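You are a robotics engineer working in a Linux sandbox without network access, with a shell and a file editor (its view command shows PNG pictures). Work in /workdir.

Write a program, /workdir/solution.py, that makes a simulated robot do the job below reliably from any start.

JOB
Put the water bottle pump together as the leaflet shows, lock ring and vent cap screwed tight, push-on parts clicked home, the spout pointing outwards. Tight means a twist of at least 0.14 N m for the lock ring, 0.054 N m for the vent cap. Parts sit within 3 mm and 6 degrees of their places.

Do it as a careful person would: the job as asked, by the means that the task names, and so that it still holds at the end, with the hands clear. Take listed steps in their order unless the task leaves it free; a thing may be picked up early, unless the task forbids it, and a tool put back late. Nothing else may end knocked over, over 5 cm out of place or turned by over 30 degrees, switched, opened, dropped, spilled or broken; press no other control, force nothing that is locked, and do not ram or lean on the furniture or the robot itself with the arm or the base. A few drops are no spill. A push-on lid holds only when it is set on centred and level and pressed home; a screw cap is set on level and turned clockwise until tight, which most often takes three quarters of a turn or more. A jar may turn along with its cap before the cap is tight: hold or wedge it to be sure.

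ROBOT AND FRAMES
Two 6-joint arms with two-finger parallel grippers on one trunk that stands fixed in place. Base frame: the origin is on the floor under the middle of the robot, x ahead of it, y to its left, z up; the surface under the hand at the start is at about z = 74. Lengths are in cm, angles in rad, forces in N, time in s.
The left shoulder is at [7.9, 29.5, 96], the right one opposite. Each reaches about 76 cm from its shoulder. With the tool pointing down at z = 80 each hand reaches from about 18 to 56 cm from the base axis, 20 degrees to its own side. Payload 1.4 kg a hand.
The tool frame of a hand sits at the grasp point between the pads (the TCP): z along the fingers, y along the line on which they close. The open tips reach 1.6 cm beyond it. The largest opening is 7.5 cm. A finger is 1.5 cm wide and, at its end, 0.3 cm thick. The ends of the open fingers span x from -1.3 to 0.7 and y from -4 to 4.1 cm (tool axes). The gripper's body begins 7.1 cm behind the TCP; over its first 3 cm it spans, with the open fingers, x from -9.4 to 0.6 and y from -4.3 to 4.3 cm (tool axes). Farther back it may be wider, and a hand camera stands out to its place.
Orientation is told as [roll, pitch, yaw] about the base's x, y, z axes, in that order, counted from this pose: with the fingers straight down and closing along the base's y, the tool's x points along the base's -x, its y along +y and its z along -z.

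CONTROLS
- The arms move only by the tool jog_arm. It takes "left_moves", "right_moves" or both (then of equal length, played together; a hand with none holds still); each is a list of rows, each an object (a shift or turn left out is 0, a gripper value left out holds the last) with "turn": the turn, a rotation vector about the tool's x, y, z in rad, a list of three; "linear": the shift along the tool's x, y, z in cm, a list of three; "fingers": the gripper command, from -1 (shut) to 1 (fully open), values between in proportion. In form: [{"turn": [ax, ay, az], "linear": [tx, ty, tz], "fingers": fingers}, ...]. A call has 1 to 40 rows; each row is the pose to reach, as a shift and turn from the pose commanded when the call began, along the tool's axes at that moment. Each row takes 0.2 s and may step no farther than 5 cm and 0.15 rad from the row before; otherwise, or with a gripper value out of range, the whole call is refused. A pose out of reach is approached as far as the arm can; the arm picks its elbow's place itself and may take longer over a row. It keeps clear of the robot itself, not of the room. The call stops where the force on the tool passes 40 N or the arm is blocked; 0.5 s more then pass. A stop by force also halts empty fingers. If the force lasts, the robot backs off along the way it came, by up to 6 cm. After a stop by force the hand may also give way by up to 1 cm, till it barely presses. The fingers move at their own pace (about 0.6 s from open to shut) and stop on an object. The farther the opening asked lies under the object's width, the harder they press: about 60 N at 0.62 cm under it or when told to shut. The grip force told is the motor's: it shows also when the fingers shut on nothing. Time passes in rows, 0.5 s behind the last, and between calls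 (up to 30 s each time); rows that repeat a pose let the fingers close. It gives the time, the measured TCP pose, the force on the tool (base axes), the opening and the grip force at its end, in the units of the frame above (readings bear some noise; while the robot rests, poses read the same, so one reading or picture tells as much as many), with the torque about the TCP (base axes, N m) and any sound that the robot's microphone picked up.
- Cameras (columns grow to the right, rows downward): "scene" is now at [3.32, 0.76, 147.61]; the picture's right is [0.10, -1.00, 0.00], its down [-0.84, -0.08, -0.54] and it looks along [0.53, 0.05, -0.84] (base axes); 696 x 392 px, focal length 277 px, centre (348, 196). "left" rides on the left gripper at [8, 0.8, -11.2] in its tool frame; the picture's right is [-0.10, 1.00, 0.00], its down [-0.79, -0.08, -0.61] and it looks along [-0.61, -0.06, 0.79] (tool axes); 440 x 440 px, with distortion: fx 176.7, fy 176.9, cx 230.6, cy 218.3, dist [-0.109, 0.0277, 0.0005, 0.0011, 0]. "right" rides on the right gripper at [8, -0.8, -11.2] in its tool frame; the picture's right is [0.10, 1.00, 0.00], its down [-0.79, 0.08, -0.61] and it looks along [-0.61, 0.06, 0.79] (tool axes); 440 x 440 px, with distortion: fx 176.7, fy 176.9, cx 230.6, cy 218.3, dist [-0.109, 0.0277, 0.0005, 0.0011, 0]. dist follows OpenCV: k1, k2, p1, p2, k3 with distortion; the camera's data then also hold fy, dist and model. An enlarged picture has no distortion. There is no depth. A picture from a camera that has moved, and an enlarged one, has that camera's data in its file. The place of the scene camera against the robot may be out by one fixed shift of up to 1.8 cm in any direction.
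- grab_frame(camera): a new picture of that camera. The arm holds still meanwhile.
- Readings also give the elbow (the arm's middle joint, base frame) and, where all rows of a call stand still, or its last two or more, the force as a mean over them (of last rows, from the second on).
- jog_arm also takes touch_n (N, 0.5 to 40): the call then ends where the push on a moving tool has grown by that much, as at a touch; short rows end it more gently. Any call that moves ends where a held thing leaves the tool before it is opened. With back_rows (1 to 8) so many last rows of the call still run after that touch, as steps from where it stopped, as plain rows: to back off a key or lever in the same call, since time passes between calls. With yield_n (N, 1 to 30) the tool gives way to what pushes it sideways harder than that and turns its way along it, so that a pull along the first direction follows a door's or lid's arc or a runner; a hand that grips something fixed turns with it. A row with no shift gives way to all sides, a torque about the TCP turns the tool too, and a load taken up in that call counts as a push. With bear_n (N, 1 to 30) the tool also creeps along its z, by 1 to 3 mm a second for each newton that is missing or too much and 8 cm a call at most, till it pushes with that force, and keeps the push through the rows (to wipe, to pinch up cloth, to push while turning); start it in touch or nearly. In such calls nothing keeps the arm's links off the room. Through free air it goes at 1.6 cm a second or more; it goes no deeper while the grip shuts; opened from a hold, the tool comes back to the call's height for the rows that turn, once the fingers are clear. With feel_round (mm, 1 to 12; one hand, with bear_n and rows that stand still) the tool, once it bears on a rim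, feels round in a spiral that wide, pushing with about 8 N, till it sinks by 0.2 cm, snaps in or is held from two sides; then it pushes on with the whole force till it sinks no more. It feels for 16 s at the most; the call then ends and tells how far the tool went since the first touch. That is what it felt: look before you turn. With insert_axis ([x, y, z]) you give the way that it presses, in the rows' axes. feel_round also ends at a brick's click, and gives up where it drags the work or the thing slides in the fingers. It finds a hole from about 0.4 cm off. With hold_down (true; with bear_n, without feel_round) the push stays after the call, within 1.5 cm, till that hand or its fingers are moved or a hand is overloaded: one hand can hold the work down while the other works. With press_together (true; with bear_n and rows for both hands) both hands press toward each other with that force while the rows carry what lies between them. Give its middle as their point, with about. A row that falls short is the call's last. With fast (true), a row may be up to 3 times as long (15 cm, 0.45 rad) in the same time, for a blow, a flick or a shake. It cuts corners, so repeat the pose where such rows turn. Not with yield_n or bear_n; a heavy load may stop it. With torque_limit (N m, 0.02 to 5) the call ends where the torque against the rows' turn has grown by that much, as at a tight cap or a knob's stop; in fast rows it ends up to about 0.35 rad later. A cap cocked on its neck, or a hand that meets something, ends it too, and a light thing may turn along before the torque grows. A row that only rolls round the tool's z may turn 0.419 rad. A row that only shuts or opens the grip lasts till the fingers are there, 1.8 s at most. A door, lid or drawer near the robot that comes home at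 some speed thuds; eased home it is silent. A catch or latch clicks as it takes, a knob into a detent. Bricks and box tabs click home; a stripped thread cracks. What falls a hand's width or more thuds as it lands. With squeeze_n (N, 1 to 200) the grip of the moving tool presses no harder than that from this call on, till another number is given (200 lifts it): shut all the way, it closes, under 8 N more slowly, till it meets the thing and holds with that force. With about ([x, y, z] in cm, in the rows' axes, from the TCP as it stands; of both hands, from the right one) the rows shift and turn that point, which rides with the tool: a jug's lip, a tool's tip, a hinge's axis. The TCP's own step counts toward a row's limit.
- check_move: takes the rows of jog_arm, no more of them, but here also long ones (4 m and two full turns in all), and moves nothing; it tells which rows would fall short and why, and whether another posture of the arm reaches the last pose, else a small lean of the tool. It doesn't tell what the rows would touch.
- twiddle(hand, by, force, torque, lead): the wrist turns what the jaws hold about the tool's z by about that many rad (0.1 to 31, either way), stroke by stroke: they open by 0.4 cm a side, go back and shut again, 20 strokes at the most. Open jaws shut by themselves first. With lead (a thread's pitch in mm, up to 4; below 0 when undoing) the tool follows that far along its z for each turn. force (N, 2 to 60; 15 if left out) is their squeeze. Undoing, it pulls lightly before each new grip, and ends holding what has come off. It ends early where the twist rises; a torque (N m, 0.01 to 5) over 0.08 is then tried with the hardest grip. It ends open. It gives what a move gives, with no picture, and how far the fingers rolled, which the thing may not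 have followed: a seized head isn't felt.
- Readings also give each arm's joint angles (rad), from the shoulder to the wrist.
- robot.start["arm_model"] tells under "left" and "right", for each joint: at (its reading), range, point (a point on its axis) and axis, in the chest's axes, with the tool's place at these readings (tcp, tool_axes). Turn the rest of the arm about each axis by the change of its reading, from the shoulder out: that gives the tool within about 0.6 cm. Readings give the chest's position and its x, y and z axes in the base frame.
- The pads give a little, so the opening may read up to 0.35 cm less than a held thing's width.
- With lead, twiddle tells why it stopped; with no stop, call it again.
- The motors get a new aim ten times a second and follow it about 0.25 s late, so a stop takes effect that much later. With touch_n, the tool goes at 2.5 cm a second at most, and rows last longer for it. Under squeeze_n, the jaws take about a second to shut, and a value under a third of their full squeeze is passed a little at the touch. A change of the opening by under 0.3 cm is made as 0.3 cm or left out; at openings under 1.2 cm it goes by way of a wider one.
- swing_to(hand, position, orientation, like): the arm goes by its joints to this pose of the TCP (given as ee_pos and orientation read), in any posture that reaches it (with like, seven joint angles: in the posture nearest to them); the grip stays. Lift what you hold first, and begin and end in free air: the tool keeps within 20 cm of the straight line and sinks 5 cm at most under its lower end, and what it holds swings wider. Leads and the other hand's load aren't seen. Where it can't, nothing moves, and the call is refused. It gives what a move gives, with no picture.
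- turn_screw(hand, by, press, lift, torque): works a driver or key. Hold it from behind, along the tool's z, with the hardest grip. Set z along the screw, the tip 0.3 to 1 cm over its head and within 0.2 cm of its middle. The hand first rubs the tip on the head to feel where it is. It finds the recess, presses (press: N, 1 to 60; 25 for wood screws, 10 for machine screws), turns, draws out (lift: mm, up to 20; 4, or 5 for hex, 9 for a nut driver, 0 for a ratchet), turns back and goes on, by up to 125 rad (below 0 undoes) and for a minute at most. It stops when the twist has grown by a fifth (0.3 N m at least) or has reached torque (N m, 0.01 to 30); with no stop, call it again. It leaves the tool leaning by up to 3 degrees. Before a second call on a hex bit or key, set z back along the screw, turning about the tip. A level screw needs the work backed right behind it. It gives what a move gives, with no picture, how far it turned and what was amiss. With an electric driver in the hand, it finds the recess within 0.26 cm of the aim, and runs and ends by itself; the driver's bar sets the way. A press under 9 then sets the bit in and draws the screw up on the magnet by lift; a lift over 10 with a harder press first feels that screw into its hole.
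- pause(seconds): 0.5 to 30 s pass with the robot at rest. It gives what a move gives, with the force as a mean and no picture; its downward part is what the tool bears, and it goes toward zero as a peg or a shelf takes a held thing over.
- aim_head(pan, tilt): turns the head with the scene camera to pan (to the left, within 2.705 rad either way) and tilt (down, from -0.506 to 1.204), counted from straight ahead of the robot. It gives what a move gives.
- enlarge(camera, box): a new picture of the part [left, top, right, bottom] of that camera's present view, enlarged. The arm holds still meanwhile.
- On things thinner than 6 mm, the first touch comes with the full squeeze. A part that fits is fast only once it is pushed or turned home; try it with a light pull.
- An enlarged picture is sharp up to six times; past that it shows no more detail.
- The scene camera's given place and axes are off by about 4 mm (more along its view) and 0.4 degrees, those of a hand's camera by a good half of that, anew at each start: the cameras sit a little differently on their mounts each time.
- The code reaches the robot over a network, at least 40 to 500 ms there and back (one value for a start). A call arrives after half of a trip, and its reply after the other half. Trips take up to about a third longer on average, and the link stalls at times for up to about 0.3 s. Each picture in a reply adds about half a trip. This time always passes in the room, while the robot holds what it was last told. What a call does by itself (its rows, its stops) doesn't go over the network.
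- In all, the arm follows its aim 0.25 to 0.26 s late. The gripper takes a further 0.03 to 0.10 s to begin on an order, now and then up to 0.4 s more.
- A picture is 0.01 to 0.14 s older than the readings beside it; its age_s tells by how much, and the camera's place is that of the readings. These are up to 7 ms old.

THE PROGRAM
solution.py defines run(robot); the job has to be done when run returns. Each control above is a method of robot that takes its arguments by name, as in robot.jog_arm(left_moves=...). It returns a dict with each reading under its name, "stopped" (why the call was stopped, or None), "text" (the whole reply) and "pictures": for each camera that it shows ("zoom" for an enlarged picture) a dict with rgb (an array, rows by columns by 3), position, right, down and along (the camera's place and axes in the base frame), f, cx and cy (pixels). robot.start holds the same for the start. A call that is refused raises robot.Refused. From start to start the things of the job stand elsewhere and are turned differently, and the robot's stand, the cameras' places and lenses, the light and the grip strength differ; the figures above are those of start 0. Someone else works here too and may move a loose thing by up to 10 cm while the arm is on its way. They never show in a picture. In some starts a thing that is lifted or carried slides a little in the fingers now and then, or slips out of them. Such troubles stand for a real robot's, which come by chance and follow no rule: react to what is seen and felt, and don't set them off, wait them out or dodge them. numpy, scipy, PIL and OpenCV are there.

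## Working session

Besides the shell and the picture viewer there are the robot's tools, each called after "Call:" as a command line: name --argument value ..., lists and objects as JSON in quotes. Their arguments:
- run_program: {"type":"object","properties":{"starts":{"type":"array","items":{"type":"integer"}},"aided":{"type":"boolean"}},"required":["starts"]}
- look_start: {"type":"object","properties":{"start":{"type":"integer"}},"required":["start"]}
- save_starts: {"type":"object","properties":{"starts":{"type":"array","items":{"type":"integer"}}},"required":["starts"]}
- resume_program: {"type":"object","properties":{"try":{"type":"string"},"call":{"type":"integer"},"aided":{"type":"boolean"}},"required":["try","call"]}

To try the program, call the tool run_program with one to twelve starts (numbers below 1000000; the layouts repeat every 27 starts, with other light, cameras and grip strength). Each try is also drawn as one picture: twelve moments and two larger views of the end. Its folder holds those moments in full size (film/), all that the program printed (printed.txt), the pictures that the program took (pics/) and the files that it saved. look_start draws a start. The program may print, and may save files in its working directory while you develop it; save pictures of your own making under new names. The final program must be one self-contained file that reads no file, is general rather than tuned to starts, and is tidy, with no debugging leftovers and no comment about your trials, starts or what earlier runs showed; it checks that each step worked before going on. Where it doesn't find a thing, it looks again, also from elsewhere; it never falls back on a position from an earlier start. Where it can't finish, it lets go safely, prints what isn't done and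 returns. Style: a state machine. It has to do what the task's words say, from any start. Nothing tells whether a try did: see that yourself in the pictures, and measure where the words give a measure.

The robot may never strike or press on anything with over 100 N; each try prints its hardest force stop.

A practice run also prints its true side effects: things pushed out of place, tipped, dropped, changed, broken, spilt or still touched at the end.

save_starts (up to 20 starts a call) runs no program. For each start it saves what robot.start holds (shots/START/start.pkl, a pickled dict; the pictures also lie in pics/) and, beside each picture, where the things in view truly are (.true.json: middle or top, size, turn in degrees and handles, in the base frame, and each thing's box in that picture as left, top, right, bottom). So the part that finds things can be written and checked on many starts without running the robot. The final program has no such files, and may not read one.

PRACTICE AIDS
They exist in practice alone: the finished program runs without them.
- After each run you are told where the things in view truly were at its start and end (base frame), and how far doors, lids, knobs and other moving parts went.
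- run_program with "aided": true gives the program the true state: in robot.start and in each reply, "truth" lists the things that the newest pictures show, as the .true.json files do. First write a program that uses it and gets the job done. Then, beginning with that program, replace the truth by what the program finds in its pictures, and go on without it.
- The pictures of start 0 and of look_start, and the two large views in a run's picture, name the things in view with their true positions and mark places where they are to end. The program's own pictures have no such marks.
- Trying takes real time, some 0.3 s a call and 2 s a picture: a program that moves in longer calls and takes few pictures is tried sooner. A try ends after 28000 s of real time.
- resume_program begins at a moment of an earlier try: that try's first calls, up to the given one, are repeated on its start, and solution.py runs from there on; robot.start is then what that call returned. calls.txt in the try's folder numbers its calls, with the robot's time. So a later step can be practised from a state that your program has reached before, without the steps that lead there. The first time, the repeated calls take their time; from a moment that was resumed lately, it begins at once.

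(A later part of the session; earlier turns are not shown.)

```bash
cd /workdir && cat src/a_geometry.py src/c_parts.py src/e_chain.py src/f_belief.py
```

```text
import re

import cv2
import numpy as np
from scipy import ndimage
from scipy.spatial import ConvexHull
from scipy.spatial.distance import cdist
from scipy.spatial.transform import Rotation

# ---------------------------------------------------------------- geometry
# Lengths are in cm and angles in rad. A pose is a 4 x 4 matrix.

EX, EY, EZ = np.eye(3)
DOWN = np.diag([-1.0, 1.0, -1.0])      # tool axes with the fingers straight down
TABLE = 74.0


def norm(v):
    return float(np.sqrt(np.dot(v, v)))


def unit(v):
    return np.asarray(v, float) / max(norm(v), 1e-12)


def cross(a, b):
    return np.array([a[1] * b[2] - a[2] * b[1], a[2] * b[0] - a[0] * b[2], a[0] * b[1] - a[1] * b[0]])


def rot(v):
    """The rotation matrix of a rotation vector."""
    return cv2.Rodrigues(np.array(v, float))[0]


def rotvec(R):
    s = 0.5 * np.array([R[2, 1] - R[1, 2], R[0, 2] - R[2, 0], R[1, 0] - R[0, 1]])
    c = 0.5 * (R[0, 0] + R[1, 1] + R[2, 2] - 1)
    if c < -0.9:
        return Rotation.from_matrix(R[:3, :3]).as_rotvec()
    return unit(s) * np.arctan2(norm(s), c)


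def swing(a, b):
    """The shortest rotation that takes direction a to direction b."""
    c = cross(a, b)
    return rot(unit(c) * np.arctan2(norm(c), np.dot(a, b)))


def pose(t=(0, 0, 0), R=None):
    T = np.eye(4)
    T[:3, 3] = t
    if R is not None:
        T[:3, :3] = R
    return T


def inv(T):
    return pose(-T[:3, :3].T @ T[:3, 3], T[:3, :3].T)


def apply(T, points):
    return np.asarray(points, float) @ T[:3, :3].T + T[:3, 3]


def nudged(T, d):
    """T shifted by d[:3] and turned about its own origin by d[3:], both in the outer frame."""
    return pose(T[:3, 3] + d[:3], rot(d[3:]) @ T[:3, :3])


def gap(A, B):
    """The shift and turn that take pose B to pose A."""
    return np.r_[A[:3, 3] - B[:3, 3], rotvec(A[:3, :3] @ B[:3, :3].T)]


def lifted(T, height):
    return pose(T[:3, 3] + height * EZ, T[:3, :3])


def heading(angle):
    return np.array([np.cos(angle), np.sin(angle), 0.0])


def azimuth(v):
    return float(np.arctan2(v[1], v[0]))


def wrap(angle):
    return (angle + np.pi) % (2 * np.pi) - np.pi


def angle_between(a, b):
    return float(np.arctan2(norm(cross(a, b)), np.dot(a, b)))


def tool_axes(yaw, lean=0.0):
    """Tool axes turned by yaw about the vertical, the fingertips then leant away from the camera's side."""
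    return rot(heading(yaw - np.pi / 2) * lean) @ rot(EZ * yaw) @ DOWN


def tool_yaw(T):
    return azimuth(T[:3, 1]) - np.pi / 2



# ---------------------------------------------------------------- the parts of the pump
# A part's frame has its origin in the middle of its foot and z up as it sits in the pump.
# The body's x runs along its outlet arm, the spout's x along its tube.

OUTLET, VENT = 5.03, -4.83
DISH_FLOOR = 0.4
TUBE = 2.02 * EZ        # where the spout's tube meets its axis
TIPPED = rot(EY * np.pi / 2)


class Kind:
    """What is known of a part beforehand.

    colour: log(red / green) and log(blue / green), less those of the table top.
    bulk: upright cylinders (x, foot, top, radius) that enclose it.
    width, hold, squeeze: the grip's width, the height of the TCP over its foot, and the grip's force.
    seat: its place in the body's frame. entry: the height over that at which it is set on.
    facing: the hand's yaws in the body's frame that keep clear of the pump, each with its leeway.
    brace: the end of the pump (1 outlet, -1 vent) that the other hand holds meanwhile; lean keeps clear of that hand.
    thread: how far it sinks while it is screwed on.
    lying: its other resting poses.
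    """

    def __init__(self, name, colour, shape, bulk, width, hold, squeeze=30, seat=(0, 0, 0), entry=0.0,
                 facing=((0, np.pi),), brace=0, lean=0.0, thread=0.0, lying=(), round_=True):
        self.name, self.colour, self.shape, self.bulk = name, np.array(colour), shape, np.array(bulk, float)
        self.width, self.hold, self.squeeze, self.seat, self.entry = width, hold, squeeze, pose(seat), entry
        self.facing, self.brace, self.lean, self.thread = facing, brace, lean, thread
        self.lying, self.round = list(lying), round_
        rim = np.array([heading(a) for a in np.arange(12) * np.pi / 6])
        self.skin = np.vstack([r * rim + (x, 0, z) for x, z0, z1, r in bulk
                               for z in np.linspace(z0, z1, 2 + int((z1 - z0) / 1.5))])
        self.middle = (self.skin.min(0) + self.skin.max(0)) / 2
        self.radius = np.linalg.norm(self.skin - self.middle, axis=1).max()
        self.height, self.across = self.skin[:, 2].max(), np.ptp(self.skin[:, 1])

    def allows(self, yaw):
        return any(abs(wrap(yaw - middle)) <= leeway for middle, leeway in self.facing)


def on_side(height, slope=0.0):
    return pose(height * EZ, rot(EY * slope) @ TIPPED)


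def on_head(height):
    return pose(height * EZ, DOWN)


BODY = Kind(
    "pump body", (-0.165, 0.115),
    [Turned([(0, 0, 0), (3.42, 0, .5), (3.22, 2.57, 1), (2.47, 3.39, .6), (2.47, 5.68, .5), (2.4, 5.79, .5),
             (2.16, 5.79, .3), (2.09, 5.67, .7), (2.09, 3.96, .7), (.84, 3.96, .7), (.84, 5.39, 1), (.69, 5.39, .6),
             (.44, 5.08, 1), (.44, 3, 0), (0, 3, 0)]),
     Turned([(.46, 3.37, .4), (.46, 4.59, .5), (.32, 4.8, .5), (0, 4.8, 0)], pose(OUTLET * EX)),
     Turned([(.36, 3.16, .2), (.36, 4.2, .2), (.28, 4.32, .4), (0, 4.32, 0)], pose(VENT * EX), outline=0.3),
     *rounded_bar(2, 5.9, .88, 1.39, 3.37, .3), *rounded_bar(-2, -5.59, .77, 1.78, 3.16, .3)],
    [(0, 0, 2.9, 3.4), (0, 2.9, 5.8, 2.47), (3.9, 1.4, 3.4, .9), (OUTLET, 1.4, 3.4, 1), (OUTLET, 3.4, 4.8, .46),
     (-3.8, 1.8, 3.2, .8), (VENT, 1.8, 3.2, .9), (VENT, 3.2, 4.4, .4)],
    width=4.9, hold=5.6, facing=((0, 0.3), (np.pi, 0.3)), round_=False)
SEAL = Kind(
    "seal ring", (0.55, -0.05),
    [Turned([(1.2, 0, 0), (1.9, 0, .2), (2, .1, .5), (2, .7, .8), (1.9, .8, .4), (1.2, .8, .4), (1.1, .7, .8),
             (1.1, .1, .6), (1.2, 0, 0)])],
    [(0, 0, .8, 2)], width=4.0, hold=1.85, squeeze=3, seat=(0, 0, 4.0), entry=1.6)
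BALL = Kind(
    "valve ball", (-0.55, -0.08), [Ball((0, 0, .8), .8)],
    [(0, 0, 1.6, .8)], width=1.6, hold=1.95, squeeze=12, seat=(0, 0, 5.01))
DISH = Kind(
    "dish", (-0.17, 0.11),
    [Turned([(0, 0, 0), (1.9, 0, 0), (2.7, .92, .7), (2.6, 1.05, .7), (0, DISH_FLOOR, 0)], outline=0)],
    [(0, 0, 1.05, 2.7)], width=5.4, hold=2.0)
CAGE = Kind(
    "valve cage", (-0.02, -0.57),
    [Turned([(.9, 0, 0), (1.29, 0, .6), (1.29, .8, .4), (1.2, .81, 0), (1.2, 2.19, 0), (1.29, 2.2, .4),
             (1.29, 2.5, .3), (1.2, 2.6, .8), (0, 2.6, 0)])],
    [(0, 0, 2.6, 1.3)], width=2.58, hold=2.95, seat=(0, 0, 4.85), entry=0.6, lying=[on_side(1.29), on_head(2.6)])
BELLOWS = Kind(
    "bellows", (-0.28, 0.225),
    [Turned([(0, 0, 0), (2.01, 0, .5), (2.01, .96, 1), (1.3, .97, 0),
             *[corner for i in range(6) for corner in ((1.3, 1.13 + .81 * i, 0), (1.86, 1.535 + .81 * i, .6))],
             (1.59, 5.99, .5), (.9, 6.2, .6), (.9, 7, .8), (.72, 7.2, .6), (0, 7.2, 0)])],
    [(0, 0, 1, 2.02), (0, 1, 6, 1.86), (0, 6, 7.2, .9)],
    width=3.7, hold=3.7, squeeze=12, seat=(0, 0, 4.8), entry=2.3, lying=[on_side(2.03, 0.035)])
RING = Kind(
    "lock ring", (0.11, 0.52),
    [Turned([(2.5, 0, 0), (2.9, 0, .5), (2.9, 1.78, 0), (2.835, 1.88, 1), (1.91, 1.88, 1), (1.91, 1.55, .5),
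             (2.5, 1.54, 0), (2.5, 0, 0)], outline=0.6)],
    [(0, 0, 1.9, 2.9)], width=5.8, hold=2.15, squeeze=60, seat=(0, 0, 4.36), entry=4.3,
    brace=1, thread=0.9, lying=[on_side(2.9), on_head(1.88)])
CAP = Kind(
    "vent cap", (0.23, -0.37),
    [Turned([(0, 0, 0), (1.1, 0, .5), (1.1, 1.5, 0), (1.05, 1.6, 1), (0, 1.6, 0)], outline=0.6)],
    [(0, 0, 1.6, 1.1)], width=2.2, hold=2.05, seat=(VENT, 0, 3.2), entry=0.7,
    facing=((np.pi, 0.55),), brace=1, lean=-0.2, thread=0.4, lying=[on_side(1.1), on_head(1.6)])
PIPE = Kind(
    "riser pipe", (-0.17, 0.12),
    [Turned([(0, 1.4, 0), (.49, 1.39, 0), (.49, .1, .4), (.6, 0, .5), (.955, 0, 1), (.955, 1.6, .6), (.705, 1.8, .8),
             (.705, 4.8, .8), (.465, 4.81, .3), (.465, 5.8, .4), (.31, 6, .6), (0, 6, 0)])],
    [(0, 0, 1.7, .96), (0, 1.7, 4.8, .71), (0, 4.8, 6, .47)],
    width=1.41, hold=4.9, seat=(OUTLET, 0, 3.38), entry=0.9, facing=((0, 0.7),), brace=-1,
    lying=[on_side(1.08, 0.078)])
SPOUT = Kind(
    "spout", (-0.45, 0.42),
    [Turned([(0, 1.4, 0), (.48, 1.39, 0), (.48, .15, .3), (.62, 0, .5), (.955, 0, 1), (.955, 2.62, .6),
             (.71, 2.82, .5), (0, 2.82, 0)]),
     Turned([(.5, 0, 0), (.5, 6.05, 0)], pose(TUBE, TIPPED)),
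     Turned([(0, 0, 0), (.52, 0, 1), (.61, 2.38, .3), (.44, 2.64, .5), (0, 2.64, 0)], pose(6.05 * EX))],
    [(0, 0, 2.82, .96), (1.7, 1.5, 2.5, .5), (3, 1.5, 2.5, .5), (4.4, 1.5, 2.5, .5), (6.05, 0, 2.64, .6)],
    width=1.91, hold=2.3, seat=(OUTLET, 0, 8.18), entry=0.8, brace=-1, lean=0.14, round_=False,
    lying=[pose(0.955 * EZ, rot(EY * 0.057) @ rot(EX * s * np.pi / 2)) for s in (1, -1)])
TOP = Kind(
    "press top", (-0.62, 0.485),
    [Turned([(0, 0, 0), (2.6, 0, .6), (2.6, 1.5, 1), (2.1, 1.95, .6), (.85, 1.95, 1), (.68, 1.95, 1), (.28, 1.95, 1),
             (0, 1.95, 0)])],
    [(0, 0, 1.95, 2.6)], width=5.2, hold=1.9, seat=(0, 0, 10.9), entry=0.6,
    facing=((0, 0.8), (np.pi, 0.8)), lying=[on_side(2.6), on_head(1.95)])
STEPS = [SEAL, BALL, CAGE, BELLOWS, RING, CAP, PIPE, SPOUT, TOP]


# ---------------------------------------------------------------- the hand, in its tool frame

OPENING = 7.5
TIP = 1.6
FINGER = np.array([(1.45, -0.55, 0.3), (0.4, -1.5, 0.48), (-1.25, -2.8, 0.76), (-3, -5.2, 1.4), (-4.4, -7.5, 1.95),
                   (-5.4, -9.4, 2.35), (-6.5, -9.4, 2.35)])     # z, far edge in x, thickness
FINGER_EDGE = 0.7                                               # the edge on the camera's side
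FINGERTIPS = [Wire([(-2.74, s * 3.8, -1.23), (-.52, s * 3.75, 1.37), (.64, s * 3.75, 1.37), (.64, s * 4.01, 1.37),
                    (.64, s * 4.49, -1.25), (.64, s * 5.17, -3.2)]) for s in (-1, 1)]
FINGER_HULLS = {s: [Hull([(x, s * y, z + 0.05) for z, far, thick in rows for x in (far - 0.07, FINGER_EDGE + 0.03)
                          for y in (-0.05, thick + 0.07)]) for rows in (FINGER[:3], FINGER[2:])] for s in (-1, 1)}
PALM = [Hull([(x, y, z) for x in (-9.4, 0.7) for y in (-4.2, 4.2) for z in (-8.5, -6.1)])]
FINGER_BEADS = np.array([(x, t / 2, min(z + 0.15, TIP - t / 2), t / 2) for z, far, t in FINGER[:-1]
                         for x in np.linspace(far + t / 2, FINGER_EDGE - t / 2, 2 + int(-far / 1.3))])
HAND_BEADS = np.array([*[(x, y, -7.4, 1.3) for x in (-8.2, -5.7, -3.2, -0.6) for y in (-3, 0, 3)],
                       (-4.4, 0, -10.5, 3.2), (-4.4, 0, -13.5, 3.2), (-8.2, 0, -9.5, 1.5), (-4.4, 0, -16.6, 4.2),
                       (1, 0, -11, 0.7), (3, 0, -11, 0.7), (5, 0, -11, 0.7)])
BULKY_BEADS = len(HAND_BEADS) + 10      # those of the hand, its camera and the arm's links


# ---------------------------------------------------------------- kinematics

REAL_JOINTS = [0, 1, 3, 4, 5, 6]


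class Chain:
    """An arm as the robot describes it: a turret, three parallel joints, a wrist and a roll."""

    def __init__(self, start, side):
        model = start["arm_model"][side]
        chest = pose(start["chest position"], np.array(start["chest axes"]).T)
        self.low, self.high = np.array(model["range"])[REAL_JOINTS].T
        self.points = apply(chest, np.array(model["point"])[REAL_JOINTS])
        self.axes = np.array([unit(chest[:3, :3] @ model["axis"][j]) for j in REAL_JOINTS])
        self.tool = chest @ pose(model["tcp"], Rotation.from_matrix(np.array(model["tool_axes"]).T).as_matrix())
        self.tool, self.points, self.axes = self.unfold(-np.array(model["at"])[REAL_JOINTS])
        self.wrist = self.points[4] + self.axes[4] * ((self.points[5] - self.points[4]) @ self.axes[4])
        self.wrist_in_tool = apply(inv(self.tool), self.wrist)
        self.links = np.diff([complex(p[2], p[0]) for p in (*self.points[1:4], self.wrist)])

    def unfold(self, q):
        """The tool's pose, and a point on each joint's axis with its direction."""
        R, t, points, axes = np.eye(3), np.zeros(3), [], []
        for p, a, angle in zip(self.points, self.axes, q):
            points.append(R @ p + t)
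            axes.append(R @ a)
            R = R @ rot(a * angle)
            t = points[-1] - R @ p
        return pose(t, R) @ self.tool, np.array(points), np.array(axes)

    def forward(self, q):
        return self.unfold(q)[0]

    def jacobian(self, q, point):
        """How the joints shift and turn a point that rides with the tool."""
        _, points, axes = self.unfold(q)
        return np.vstack([np.cross(axes, point - points).T, axes.T])

    def inverse(self, T):
        """The joint angles for a tool pose, elbow up and ranges unchecked; None beyond the arm's length."""
        base, (upper, fore, last) = self.points[0], self.links
        w = apply(T, self.wrist_in_tool) - base
        turret = azimuth(w)
        R = rot(-turret * EZ) @ T[:3, :3]
        pitch = np.arctan2(R[0, 2], R[2, 2])
        bend = np.arccos(np.clip(R[:, 2] @ self.tool[:3, 2], -1, 1))
        roll = rotvec(rot(-bend * self.axes[4]) @ rot(-pitch * EY) @ R @ self.tool[:3, :3].T) @ self.axes[5]
        shoulder = self.points[1] - base
        d = complex(w[2] - shoulder[2], np.hypot(w[0], w[1]) - shoulder[0]) - last * np.exp(1j * pitch)
        c = (abs(d) ** 2 - abs(upper) ** 2 - abs(fore) ** 2) / (2 * abs(upper) * abs(fore))
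        if abs(c) > 1:
            return None
        elbow = np.arccos(c) - np.angle(fore / upper)
        lift = np.angle(d / (upper + fore * np.exp(1j * elbow)))
        return np.array([turret * self.axes[0, 2], lift, elbow, wrap(pitch - lift - elbow), bend, roll])

    def room(self, q):
        """How far the joints are from their ends and the elbow from being straight."""
        straight = -np.angle(self.links[1] / self.links[0])
        return min((q - self.low).min(), (self.high - q).min(), (q[2] - straight) / 2)


# ---------------------------------------------------------------- what is believed about the scene

def lever(origin, point):
    """How a shift and a turn about origin appear at point."""
    x, y, z = point - origin
    A = np.eye(6)
    A[:3, 3:] = [[0, z, -y], [-z, 0, x], [y, -x, 0]]
    return A


def twice(R):
    A = np.zeros((6, 6))
    A[:3, :3] = A[3:, 3:] = R
    return A


def variance(*sigmas):
    return np.diag(np.square(np.hstack(sigmas)))


class Belief:
    """A Kalman filter over the errors of the arms, the scene camera and the parts' poses.

    Each owner of errors has correct(step), and terms(point), which tells how they move that point."""

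    def __init__(self):
        self.slots, self.cov = {}, np.zeros((0, 0))

    def start(self, owner, cov):
        if owner not in self.slots:
            self.slots[owner] = np.arange(len(cov)) + len(self.cov)
            self.cov = np.pad(self.cov, (0, len(cov)))
        self.fade(owner, np.zeros(len(cov)), cov)

    def fade(self, owner, keep, noise):
        slot = self.slots[owner]
        self.cov[slot] *= keep[:, None]
        self.cov[:, slot] *= keep
        self.cov[np.ix_(slot, slot)] += noise

    def rows(self, thing, against, point):
        """How all errors show in the pose of one thing against another."""
        H = np.zeros((6, len(self.cov)))
        for sign, source in ((1, thing), (-1, against)):
            for owner, block in source.terms(point):
                H[:, self.slots[owner]] += sign * block
        return H

    def update(self, H, info, pull):
        """Takes in a measurement, given by its information matrix and that times its residual."""
        PH = self.cov @ H.T
        gain = PH @ np.linalg.inv(np.eye(6) + info @ H @ PH)
        step = gain @ pull
        self.cov -= gain @ info @ PH.T
        self.cov = (self.cov + self.cov.T) / 2
        for owner, slot in self.slots.items():
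            owner.correct(step[slot])


class Part:
    """A part and its pose: on the table, or in the frame of the hand or the body that carries it."""

    def __init__(self, kind, belief):
        self.kind, self.belief = kind, belief
        self.local, self.parent, self.fitted = None, None, []

    @property
    def pose(self):
        return self.local if self.parent is None else self.parent.pose @ self.local

    @property
    def known(self):
        return self.local is not None and getattr(self.parent, "known", True)

    @property
    def loose(self):
        """Whether it stands about, on the table or on the pump, neither carried nor counted as fitted."""
        on_part = isinstance(self.parent, Part) and self.parent.loose and self not in self.parent.fitted
        return self.local is not None and (self.parent is None or on_part)

    @property
    def middle(self):
        return apply(self.pose, self.kind.middle)

    @property
    def upright(self):
        return self.pose[2, 2] > 0.97

    def put(self, T, parent, cov):
        self.attach(T if parent is None else inv(parent.pose) @ T, parent, cov)

    def attach(self, local, parent, cov):
        self.forget()
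        self.parent, self.local = parent, local
        self.belief.start(self, cov)

    def forget(self):
        if isinstance(self.parent, Part) and self in self.parent.fitted:
            self.parent.fitted.remove(self)
        self.parent = self.local = None

    def rest(self, T, within=0.3):
        """Stands or lies on the table at about T."""
        exact = 0.003 if abs(T[2, 2]) > 0.97 else 0.02
        self.put(T, None, variance(within, within, 3 * exact + 0.02, exact, exact, min(within / 5, 0.3)))

    def loosen(self, cov):
        self.belief.fade(self, np.ones(6), cov)

    def correct(self, step):
        if self.local is not None:
            self.local = nudged(self.local, step)

    def terms(self, point):
        block = lever(self.pose[:3, 3], point)
        if self.parent is None:
            return [(self, block)]
        return [(self, block @ twice(self.parent.pose[:3, :3])), *self.parent.terms(point)]

    def members(self):
        """Its kind and the kinds of the parts fitted to it, with their poses in its frame."""
        return [(self.kind, np.eye(4))] + [(part.kind, part.local) for part in self.fitted]

    def bears(self, kind):
        return any(part.kind is kind for part in self.fitted)

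    def shapes(self):
        return [(kind.shape, at) for kind, at in self.members()]

    def skin(self):
        return np.vstack([apply(at, kind.skin) for kind, at in self.members()])

    def columns(self):
        """Upright columns (x, y, radius, top) that cover it."""
        T = self.pose
        if not self.upright:
            p = apply(T, self.skin())
            return np.c_[p[:, :2], np.full(len(p), 0.2), p[:, 2]]
        tops = np.vstack([np.c_[apply(T @ at, np.c_[k.bulk[:, 0], 0 * k.bulk[:, 0], k.bulk[:, 2]]), k.bulk[:, 3]]
                          for k, at in self.members()])
        return tops[:, [0, 1, 3, 2]]
```

```bash
cd /workdir && cat src/g_arm.py src/i_plan.py
```

```text
# ---------------------------------------------------------------- moving an arm
# The joints are soft springs with friction: a joint comes to rest a lag short of its aim.
# All moves are therefore made in joint space, with the aim led by that lag.

STIFFNESS = np.array([80, 80, 80, 10, 10, 10]) * 100.0          # N cm / rad
RUN_UP = np.array([0.008, 0.04, 0.018, 0.025, 0.025, 0.025])    # a joint is set finely from this far back
EASE = np.array([0.003, 0, 0.008, 0.017, 0.009, 0.008])         # and then its aim is eased off, so that it stays
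HOVER = 0.03                                                    # the shoulder's turn for the last descent
LAG = np.array([[7, 29, 11, 25, 20, 15], [7, 29, 23, 25, 20, 15]]) / 1000      # going back, going forward
SLACK = np.array([0.0008, 0.0008, 0.001, 0.002, 0.002, 0.002])


class Setback(Exception):
    """Something didn't go as planned, and the step has to be taken up again."""


class Link:
    """The robot; every reply updates both arms, and a click that is heard is noted."""

    def __init__(self, robot):
        self.robot, self.arms, self.clicked = robot, [], False

    def call(self, name, **arguments):
        reply = getattr(self.robot, name)(**arguments)
        if "left_ee_pos" in reply:
            self.clicked |= bool(re.search("heard:.*(snap|click)", reply["text"]))
            for arm in self.arms:
                arm.read(reply)
        return reply


class Arm:
    """An arm with its gripper and camera. q are the joints as read, aim as commanded, pose is the true tool pose."""

    def __init__(self, link, side, belief):
        start = link.robot.start
        self.link, self.side, self.belief, self.chain = link, side, belief, Chain(start, side)
        self.sign = 1 if side == "left" else -1
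        self.way = np.array([1, 1, 1, -1, 1, 1])
        self.lag = LAG.copy()
        # Joint offsets, backlash, sag, passing slack, the base's pose and the tool's.
        self.errors = np.r_[np.zeros(6), [-0.002, -0.001, -0.001, -0.004, -0.004, -0.004], np.zeros(21)]
        belief.start(self, variance([0.03] * 6, [0.002] * 6, [0.006] * 3, SLACK, [0.4] * 3, [0.008] * 3,
                                    [0.25] * 3, [0.006] * 3))
        self.q = self.aim = np.array(start[side + "_joint angles"])[REAL_JOINTS]
        self.read(start)
        self.aim, self.strain, self.aim_known = self.q.copy(), np.zeros(6), True
        self.load, self.grasp, self.held_width, self.mount_error = None, None, 0.0, np.eye(4)
        self.lens = {key: value for key, value in start["pictures"][side].items() if key != "rgb"}
        self.mount, self.wood = inv(self.reading) @ camera_frame(self.lens), np.zeros(3)
        self.home = np.array([-0.35, -0.15, 1.75, 1.2, np.pi / 2, 0])
        link.arms.append(self)

    # ------------------------------------------------------------ where it is

    def read(self, reply):
        def own(name):
            return np.array(reply[f"{self.side}_{name}"], float)
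        self.reading = pose(own("ee_pos"), Rotation.from_euler("xyz", own("orientation")).as_matrix() @ DOWN)
        q = self.chain.inverse(self.reading)
        coarse = own("joint angles")[REAL_JOINTS]
        q = coarse if q is None or abs(q - coarse).max() > 0.02 else q
        keep = np.ones(len(self.errors))
        keep[15:21] = np.exp(-np.sqrt(abs(q - self.q)))
        self.errors *= keep
        self.belief.fade(self, keep, variance(np.zeros(15), SLACK * np.sqrt(1 - keep[15:21] ** 2), np.zeros(12)))
        self.q, self.width, self.grip_force = q, float(own("width")), float(own("grip_force"))
        self.wrench = np.r_[own("ft_force"), 100 * own("ft_torque")]

    def joint_terms(self, q, play):
        """How the first 21 errors turn the joints."""
        pitch = np.cumsum(q[1:4])
        arms = np.sin(pitch + np.angle(self.chain.links)) * (1, 1, 0.8)
        sag = np.zeros((6, 3))
        sag[1:4] = np.diag(np.cumsum(arms[::-1])[::-1])
        return np.c_[np.eye(6), np.diag(play), sag, np.eye(6)]

    def ends(self):
        base = pose(self.chain.points[0])
        return nudged(base, self.errors[21:27]) @ inv(base), nudged(np.eye(4), self.errors[27:])

    @property
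    def play(self):
        return np.tanh((self.aim - self.q) / 0.006)

    def pose_at(self, q, play=None):
        base, tool = self.ends()
        return base @ self.chain.forward(q + self.joint_terms(q, self.way if play is None else play) @ self.errors[:21]) @ tool

    @property
    def pose(self):
        return self.pose_at(self.q, self.play)

    def joints_for(self, T, room=0.06):
        """The joints, as read, that put the tool at T; None if it can't get there."""
        base, tool = self.ends()
        q = self.chain.inverse(inv(base) @ T @ inv(tool))
        if q is not None:
            q = q - self.joint_terms(q, self.way) @ self.errors[:21]
            if self.chain.room(q) >= room:
                return q
        return None

    def terms(self, point):
        T = self.pose
        joints = self.chain.jacobian(self.q + self.errors[:6], point) @ self.joint_terms(self.q, self.play)
        return [(self, np.c_[joints, lever(self.chain.points[0], point), lever(T[:3, 3], point) @ twice(T[:3, :3])])]

    def correct(self, step):
        self.errors += step

    def believed(self, told=None):
        """Where the hand's camera truly is, given where the robot says it is."""
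        return self.pose @ inv(self.mount_error) @ (self.mount if told is None else inv(self.reading) @ told)

    def beads(self, q=None, width=None, own_view=False):
        """Spheres that cover the arm: the fingers first, then the hand and the links."""
        q, width = self.q if q is None else q, self.width if width is None else width
        T, points, _ = self.chain.unfold(q + self.joint_terms(q, self.way) @ self.errors[:21])
        base, tool = self.ends()
        fingers = FINGER_BEADS + (0, width / 2, 0, 0)
        lens = np.zeros((0, 4)) if own_view else [np.r_[self.mount[:3, 3], 1.8]]
        hand = np.vstack([fingers, fingers * (1, -1, 1, 1), HAND_BEADS, lens])
        links = [np.r_[points[i] + s * (points[i + 1] - points[i]), 4.2] for i in (1, 2) for s in (0.25, 0.5, 0.75, 1)]
        links = np.array([*links, np.r_[points[4], 3.8]])
        return np.vstack([np.c_[apply(base @ T @ tool, hand[:, :3]), hand[:, 3]],
                          np.c_[apply(base, links[:, :3]), links[:, 3]]])

    def screens(self, own_view):
        """The arm as shapes that hide things from a camera."""
        T = self.pose
        rest = self.beads(own_view=own_view)[2 * len(FINGER_BEADS) + 12:]
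        return [*[(FINGER_HULLS[s], T @ pose(s * self.width / 2 * EY)) for s in (-1, 1)], (PALM, T),
                ([Beads(rest)], np.eye(4))]

    # ------------------------------------------------------------ commands

    def send(self, aims, width=None, **options):
        """Takes the aim through these joint angles, a row or more for each. Tells why it stopped, if it did."""
        path, last = [], self.aim
        for aim in aims:
            step = gap(self.chain.forward(aim), self.chain.forward(last))
            count = 1 + int(max(norm(step[:3]) / 3.6, norm(step[3:]) / 0.125, abs(aim - last).max() / 0.14))
            path += [last + (aim - last) * (i + 1) / count for i in range(count)]
            last = aim
        fingers = {} if width is None else {"fingers": float(np.clip(2 * width / OPENING - 1, -1, 1))}
        for first in range(0, len(path), 40):
            back = inv(self.chain.forward(self.aim))
            poses = [back @ self.chain.forward(aim) for aim in path[first:first + 40]]
            rows = [{"linear": T[:3, 3].tolist(), "turn": rotvec(T[:3, :3]).tolist(), **fingers} for T in poses]
            self.aim = path[first:first + 40][-1].copy()
            reply = self.link.call("jog_arm", **{self.side + "_moves": rows}, **options)
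            short = re.search(r"short by ([\d.]+) cm and ([\d.]+) rad", reply["text"])
            trouble = reply["stopped"] or (short and (float(short[1]) > 0.3 or float(short[2]) > 0.12) and short[0])
            if trouble:
                self.aim, self.aim_known = self.q + self.strain / 2, False
                return trouble
        return None

    def run(self, aims, width=None, **options):
        trouble = self.send(aims, width, **options)
        if trouble:
            raise Setback(f"the {self.side} arm stopped: {trouble}")

    def lead(self, way):
        """The lag of each joint when it goes that way."""
        return np.where(way > 0, self.lag[1], -self.lag[0]) * (way != 0)

    def learn_lag(self, aim, way):
        for j in np.flatnonzero(way):
            at = int(way[j] > 0), j
            self.lag[at] += 0.6 * (np.clip((aim[j] - self.q[j]) * way[j], 0, 2 * LAG[at]) - self.lag[at])

    def follow(self, path, width=None, strains=None, **options):
        """Takes the joints themselves through these angles; strains are their deflections by a push."""
        aims, last = [], self.q
        lead = np.clip(self.aim - self.q - self.strain, -self.lag[0] - 0.005, self.lag[1] + 0.005)
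        for q, strain in zip(path, strains or [np.zeros(6)] * len(path)):
            going = abs(q - last) > 0.002
            lead = np.where(going, self.lead(np.sign(q - last)), lead)
            if abs(q - last).max() > 0.12:
                aims.append(last + lead + 0.15 * (q - last))
            aims.append(q + lead + strain)
            last, self.strain = q, strain
        self.run(aims, width, **options)

    def strain_for(self, q, point, force):
        """The deflection of the joints that pushes down at point with this force."""
        return -force * self.chain.jacobian(q + self.errors[:6], point)[2] / STIFFNESS

    def find_aim(self):
        """After a stop the commanded pose is unknown; a move to an absolute pose, in free air, settles it."""
        if not self.aim_known:
            T = self.chain.forward(self.q)
            self.aim, self.strain = self.q.copy(), np.zeros(6)
            self.link.call("swing_to", hand=self.side, position=T[:3, 3].tolist(), like=np.insert(self.q, 2, 0).tolist(),
                           orientation=Rotation.from_matrix(T[:3, :3] @ DOWN).as_euler("xyz").tolist())
            self.aim_known = True

    def line(self, T, step=1.2):
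        """The joints along the straight way from here to T; None if part of it is out of reach."""
        here = self.pose
        d = gap(T, here)
        count = 1 + int(max(norm(d[:3]) / step, norm(d[3:]) / 0.1))
        path = [self.joints_for(nudged(here, d * (i + 1) / count), room=0.03) for i in range(count)]
        return None if any(q is None for q in path) else path

    def slide_to(self, T, width=None, step=1.2, **options):
        path = self.line(T, step)
        if path is None:
            raise Setback(f"the {self.side} arm can't go straight there")
        self.follow(path, width, **options)

    def set_joints(self, target, chosen):
        """Sets the chosen joints finely: each steps back and comes up from its usual side."""
        way = self.way * chosen
        behind = (target - self.q) * way > np.minimum(RUN_UP, 0.025)
        back = np.where(behind, self.q + self.lead(way), target - way * RUN_UP + self.lead(-way))
        back = np.where(chosen, back, self.aim)
        end = np.where(chosen, target + self.lead(way), self.aim)
        self.run([back, back, back, (back + end) / 2, end, end, end, end - way * EASE])
        self.learn_lag(end, way)

    def nearest(self, T, point, chosen, weights):
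        """The joints that come nearest to T when only the chosen ones turn, and the weighted miss at point."""
        local, q = apply(inv(T), point), self.q.copy()
        play = np.where(chosen, self.way, self.play)
        for _ in range(4):
            here = self.pose_at(q, play)
            miss = weights * np.r_[point - apply(here, local), gap(T, here)[3:]]
            J = weights[:, None] * self.chain.jacobian(q + self.errors[:6], apply(here, local))[:, chosen]
            q[chosen] += np.linalg.lstsq(J, miss, rcond=None)[0]
        return q, miss

    def hover(self, T, point, within=0.08, tilt=0.02, turn=0.05, height=HOVER):
        """Stands so that the shoulder alone, coming down, takes the tool to T. Tells if it had to move."""
        weights = 1 / np.array([within, within, within, tilt, tilt, turn])
        for attempt in range(7):
            for joints, enough in (([1], 1.0), ([0, 1, 3], 0.7), ([0, 1, 3, 4, 5], 0.7), (range(6), np.inf)):
                chosen = np.isin(range(6), joints)
                q, miss = self.nearest(T, point, chosen, weights)
                if max(norm(miss[:3]), norm(miss[3:5]), abs(miss[5])) < enough * (1 + 0.1 * attempt):
                    break
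            q[1] -= height
            chosen &= abs(q - self.q) > 0.0004
            chosen[1] = abs(q[1] - self.q[1]) > 0.3 * height
            if not chosen.any():
                return attempt > 0
            self.set_joints(q, chosen)
        return True

    def descend(self, T, point):
        """Comes down from hovering, by the shoulder alone, till point is at its height or touches."""
        shoulder = np.arange(6) == 1
        q, _ = self.nearest(T, point, shoulder, np.array([0, 0, 1, 0, 0, 0]))
        end = np.where(shoulder, q + np.maximum(self.lead(self.way), 0.026), self.aim)
        self.run([(self.aim + end) / 2, end])
        for _ in range(2):
            if q[1] - self.q[1] > 0.003:
                self.run([self.aim + shoulder * (q[1] - self.q[1] + 0.002)])

    def sink(self, T, point, depth):
        """Goes straight down the line of T by depth, by the shoulder and the wrist alone."""
        top = apply(self.pose @ inv(T), point)[2] - point[2]
        moving, weights = np.isin(range(6), [1, 3]), np.array([1, 1, 3, 0, 0, 0])
        heights = top - np.linspace(0, depth, 1 + int(np.ceil(depth / 0.3)))[1:]
        self.follow([self.nearest(lifted(T, h), point + h * EZ, moving, weights)[0] for h in heights])

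    def bear(self, point, force):
        """Pushes straight down at point, from where it is, and keeps pushing."""
        rest = self.q + self.lead(self.way) * (0, 1, 0, 0.5, 0, 0)
        self.strain = self.strain_for(self.q, point, force)
        self.run([rest + share * self.strain for share in (0.2, 0.4, 0.6, 0.8, 0.9, 1, 1, 1)])

    def relax(self, width=None):
        strain, self.strain = self.strain, np.zeros(6)
        self.run([self.q + share * strain for share in (0.7, 0.35, 0)], width)

    def circle(self, centre, lean, yaws, press=0.0):
        """Turns the hand through these yaws, its fingertips round centre, pressing down meanwhile."""
        path = [self.joints_for(tip_at(centre, tool_axes(yaw, lean)), 0.03) for yaw in yaws]
        if any(q is None for q in path):
            raise Setback(f"the {self.side} arm can't turn there")
        self.follow(path, strains=[self.strain_for(q, centre, press * min(1, (i + 1) / 2)) for i, q in enumerate(path)])

    def open(self, width):
        self.run([self.aim] * 2, min(width, OPENING))

    def shut(self, force):
        self.run([self.aim] * 3, 0, squeeze_n=force)


# ---------------------------------------------------------------- planning

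class Room:
    """What one arm has to keep clear of, as things stand."""

    def __init__(self, sight, arm, leave_out, other):
        self.arm, self.table = arm, sight.table
        about = [p for p in sight.parts if p.loose and p not in leave_out and p.parent not in leave_out]
        self.columns = np.vstack([self.table.strangers, *(part.columns() for part in about)])
        self.other = other

    def distance(self, beads):
        """The least distance from these spheres to the things on the table."""
        beads = beads[beads[:, 2] - beads[:, 3] < TABLE + Table.TALL + 3]
        if not len(beads):
            return 9.0
        wall = np.maximum(self.table.from_walls(beads), beads[:, 2] - TABLE - Table.TALL) - beads[:, 3]
        aside = cdist(beads[:, :2], self.columns[:, :2]) - self.columns[:, 2]
        over = beads[:, 2:3] - self.columns[:, 3]
        d = np.hypot(np.maximum(aside, 0), np.maximum(over, 0)) + np.minimum(np.maximum(aside, over), 0)
        return min(wall.min() + 0.5, (d - beads[:, 3:]).min(initial=9.0))

    def clearance(self, q, width=None, carried=None, low=False):
        """The arm's least distance from anything. With low, the fingers may come down to the table."""
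        beads = self.arm.beads(q, width)
        if carried is not None:
            beads = np.vstack([np.c_[apply(self.arm.pose_at(q), carried), np.full(len(carried), 0.1)], beads])
        height = (beads[:, 2] - beads[:, 3] - TABLE)[-BULKY_BEADS if low else 0:].min()
        near = self.other[self.other[:, 3] > 1] if abs(self.other[0, 1] - beads[0, 1]) > 25 else self.other
        partner = (cdist(beads[:, :3], near[:, :3]) - beads[:, 3:] - near[:, 3]).min()
        trunk = (np.hypot(np.maximum(beads[:, 0] - 11, 0), np.maximum(abs(beads[:, 1]) - 16, 0)) - beads[:, 3]).min()
        return min(self.distance(beads), height, partner, trunk)

    def along(self, path, **how):
        """The least clearance on the way through these joint angles."""
        least = np.inf
        for a, b in zip(path, path[1:]):
            count = 1 + int((abs(b - a) * (50, 50, 40, 25, 18, 12)).max() / 2)
            least = min(least, *(self.clearance(a + (b - a) * (i + 1) / count, **how) for i in range(count)))
        return least

    def route(self, goal, width, carried):
        """Joint angles that lead to the goal well clear of everything."""
        arm, how = self.arm, dict(width=width, carried=carried)
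        enough = min(2.5, self.clearance(arm.q, **how) - 0.2, self.clearance(goal, **how) - 0.2)

        def raised(q, by):
            return np.clip(q + by * np.array([0, -1, 0.1, 0.6, 0, 0]), arm.chain.low + 0.06, arm.chain.high - 0.06)

        def drawn_in(q, by):
            return q + by * (np.r_[q[0], arm.home[1:]] - q)

        vias = [[]] + [[raised(arm.q, by), raised(goal, by)] for by in (0.1, 0.2, 0.35)]
        vias += [[raised(arm.q, a), drawn_in(raised(arm.q, a), b), drawn_in(raised(goal, a), b), raised(goal, a)]
                 for a in (0.03, 0.15, 0.3) for b in (0.5, 1.0)]
        best = (-np.inf, None)
        for via in vias:
            best = max(best, (self.along([arm.q, *via, goal], **how), [*via, goal]), key=lambda b: b[0])
            if best[0] >= enough:
                break
        if best[0] < min(0.5, enough - 0.5):
            raise Setback(f"no clear way for the {arm.side} arm")
        return best[1]


class Grasp:
    """A way to take a part that rests at some pose: the arm, the tool's pose in the part's frame, and the widths."""

    def __init__(self, arm, part, rest, T, width, slant=0.0):
        self.arm, self.rest, self.tool, self.width, self.slant = arm, rest, inv(rest) @ T, width, slant
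        self.opening = min(width + 1.8, OPENING)
        self.rise = max(apply(rest, part.skin())[:, 2].max() + 2.2 - apply(T, TIP * EZ)[2], 3.5)

    def above(self, T):
        """Where the hand waits before it goes down to T."""
        return drawn_up(T, self.rise)


def drawn_up(T, height):
    """A tool pose moved up, and back along the fingers if they lean."""
    return pose(T[:3, 3] + height * (EZ - 0.6 * T[:3, 2] * (1, 1, 0)), T[:3, :3])


def tip_at(place, R):
    """The tool pose with these axes whose fingertips' lowest point is at place."""
    return pose(place - R @ (0.1 - 0.6 * np.clip(R[2, 0] / 0.55, -1, 1), 0, TIP), R)


def from_above(kind, yaw=np.pi, slant=0.0):
    """The tool's pose in the frame of an upright part that it holds."""
    return tip_at((kind.hold - TIP) * EZ, tool_axes(yaw, slant or kind.lean))


def grasps(arm, part):
    """The ways in which the arm might take the part where it is."""
    kind, T = part.kind, part.pose
    ahead = azimuth(T[:3, 3] - arm.chain.points[0])
    if abs(T[2, 2]) > 0.9:
        taken, raised = (RING, RING.seat[2, 3]) if part.bears(RING) else (kind, 0.0)
        foot = pose(np.r_[T[:2, 3], apply(T, kind.skin)[:, 2].min() + raised])
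        for lean in (0, 0.2, 0.4, 0.6, 0.78):
            turns = np.arange(-1.8, 1.9, 0.3) if lean < 0.3 else np.arange(-0.9, 1, 0.3)
            for yaw in [azimuth(-T[:3, 0])] if kind is SPOUT else ahead + turns:
                if not part.bears(PIPE) or kind.allows(yaw - azimuth(T[:3, 0])):
                    yield Grasp(arm, part, T, foot @ from_above(taken, yaw, lean), taken.width, lean)
        return
    axis = unit(T[:3, 0 if kind is SPOUT else 2] * (1, 1, 0))
    for sense in (1, -1):
        spot, width = {SPOUT: (TUBE + (3.55 - 0.35 * sense) * EX, 1.0), PIPE: ((0, 0, 0.75), 1.91)}.get(
            kind, ((0, 0, min(kind.height / 2, 2.3)), kind.width))
        centre = apply(T, spot)
        for lean in (0, 0.2, -0.2, 0.45, 0.75):
            for roll in (0, 0.25, -0.25, 0.5, -0.5):
                R = rot(axis * roll) @ tool_axes(azimuth(sense * axis), lean)
                depth = min(0.7, (centre[2] - TABLE - 0.17 - abs(R[2, 1]) * (width / 2 + 1.1)) / np.cos(roll))
                if depth > 0.05:
                    place = centre - depth * rot(axis * roll) @ EZ
                    yield Grasp(arm, part, T, tip_at(place, R), width, np.hypot(lean, 2 * roll))


def standing(room, grasp, T, spare=0.0):
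    """How well the arm can go down to tool pose T and up again: the clearance, or None if it can't."""
    down, up = room.arm.joints_for(T, 0.1 + spare), room.arm.joints_for(grasp.above(T), 0.08 + spare)
    if down is None or up is None:
        return None
    clear = min(room.clearance(q, grasp.opening, low=True) for q in (down, (down + up) / 2, up))
    return min(clear, 2.5, 8 * room.arm.chain.room(down)) if clear > 0.5 else None


def sweep(room, centre, lean, middle, leeway, width):
    """The tool yaws, from the largest down, over which the hand can turn round an upright part at centre."""
    def free(yaw):
        q = room.arm.joints_for(tip_at(centre, tool_axes(yaw, lean)), 0.15)
        return q is not None and room.clearance(q, width) > 1.0

    yaws = middle + np.linspace(leeway, -leeway, 1 + int(np.ceil(leeway / 0.05)))
    labels, count = ndimage.label([free(yaw) for yaw in yaws])
    return max((yaws[labels == i + 1] for i in range(count)), key=len, default=[])
```

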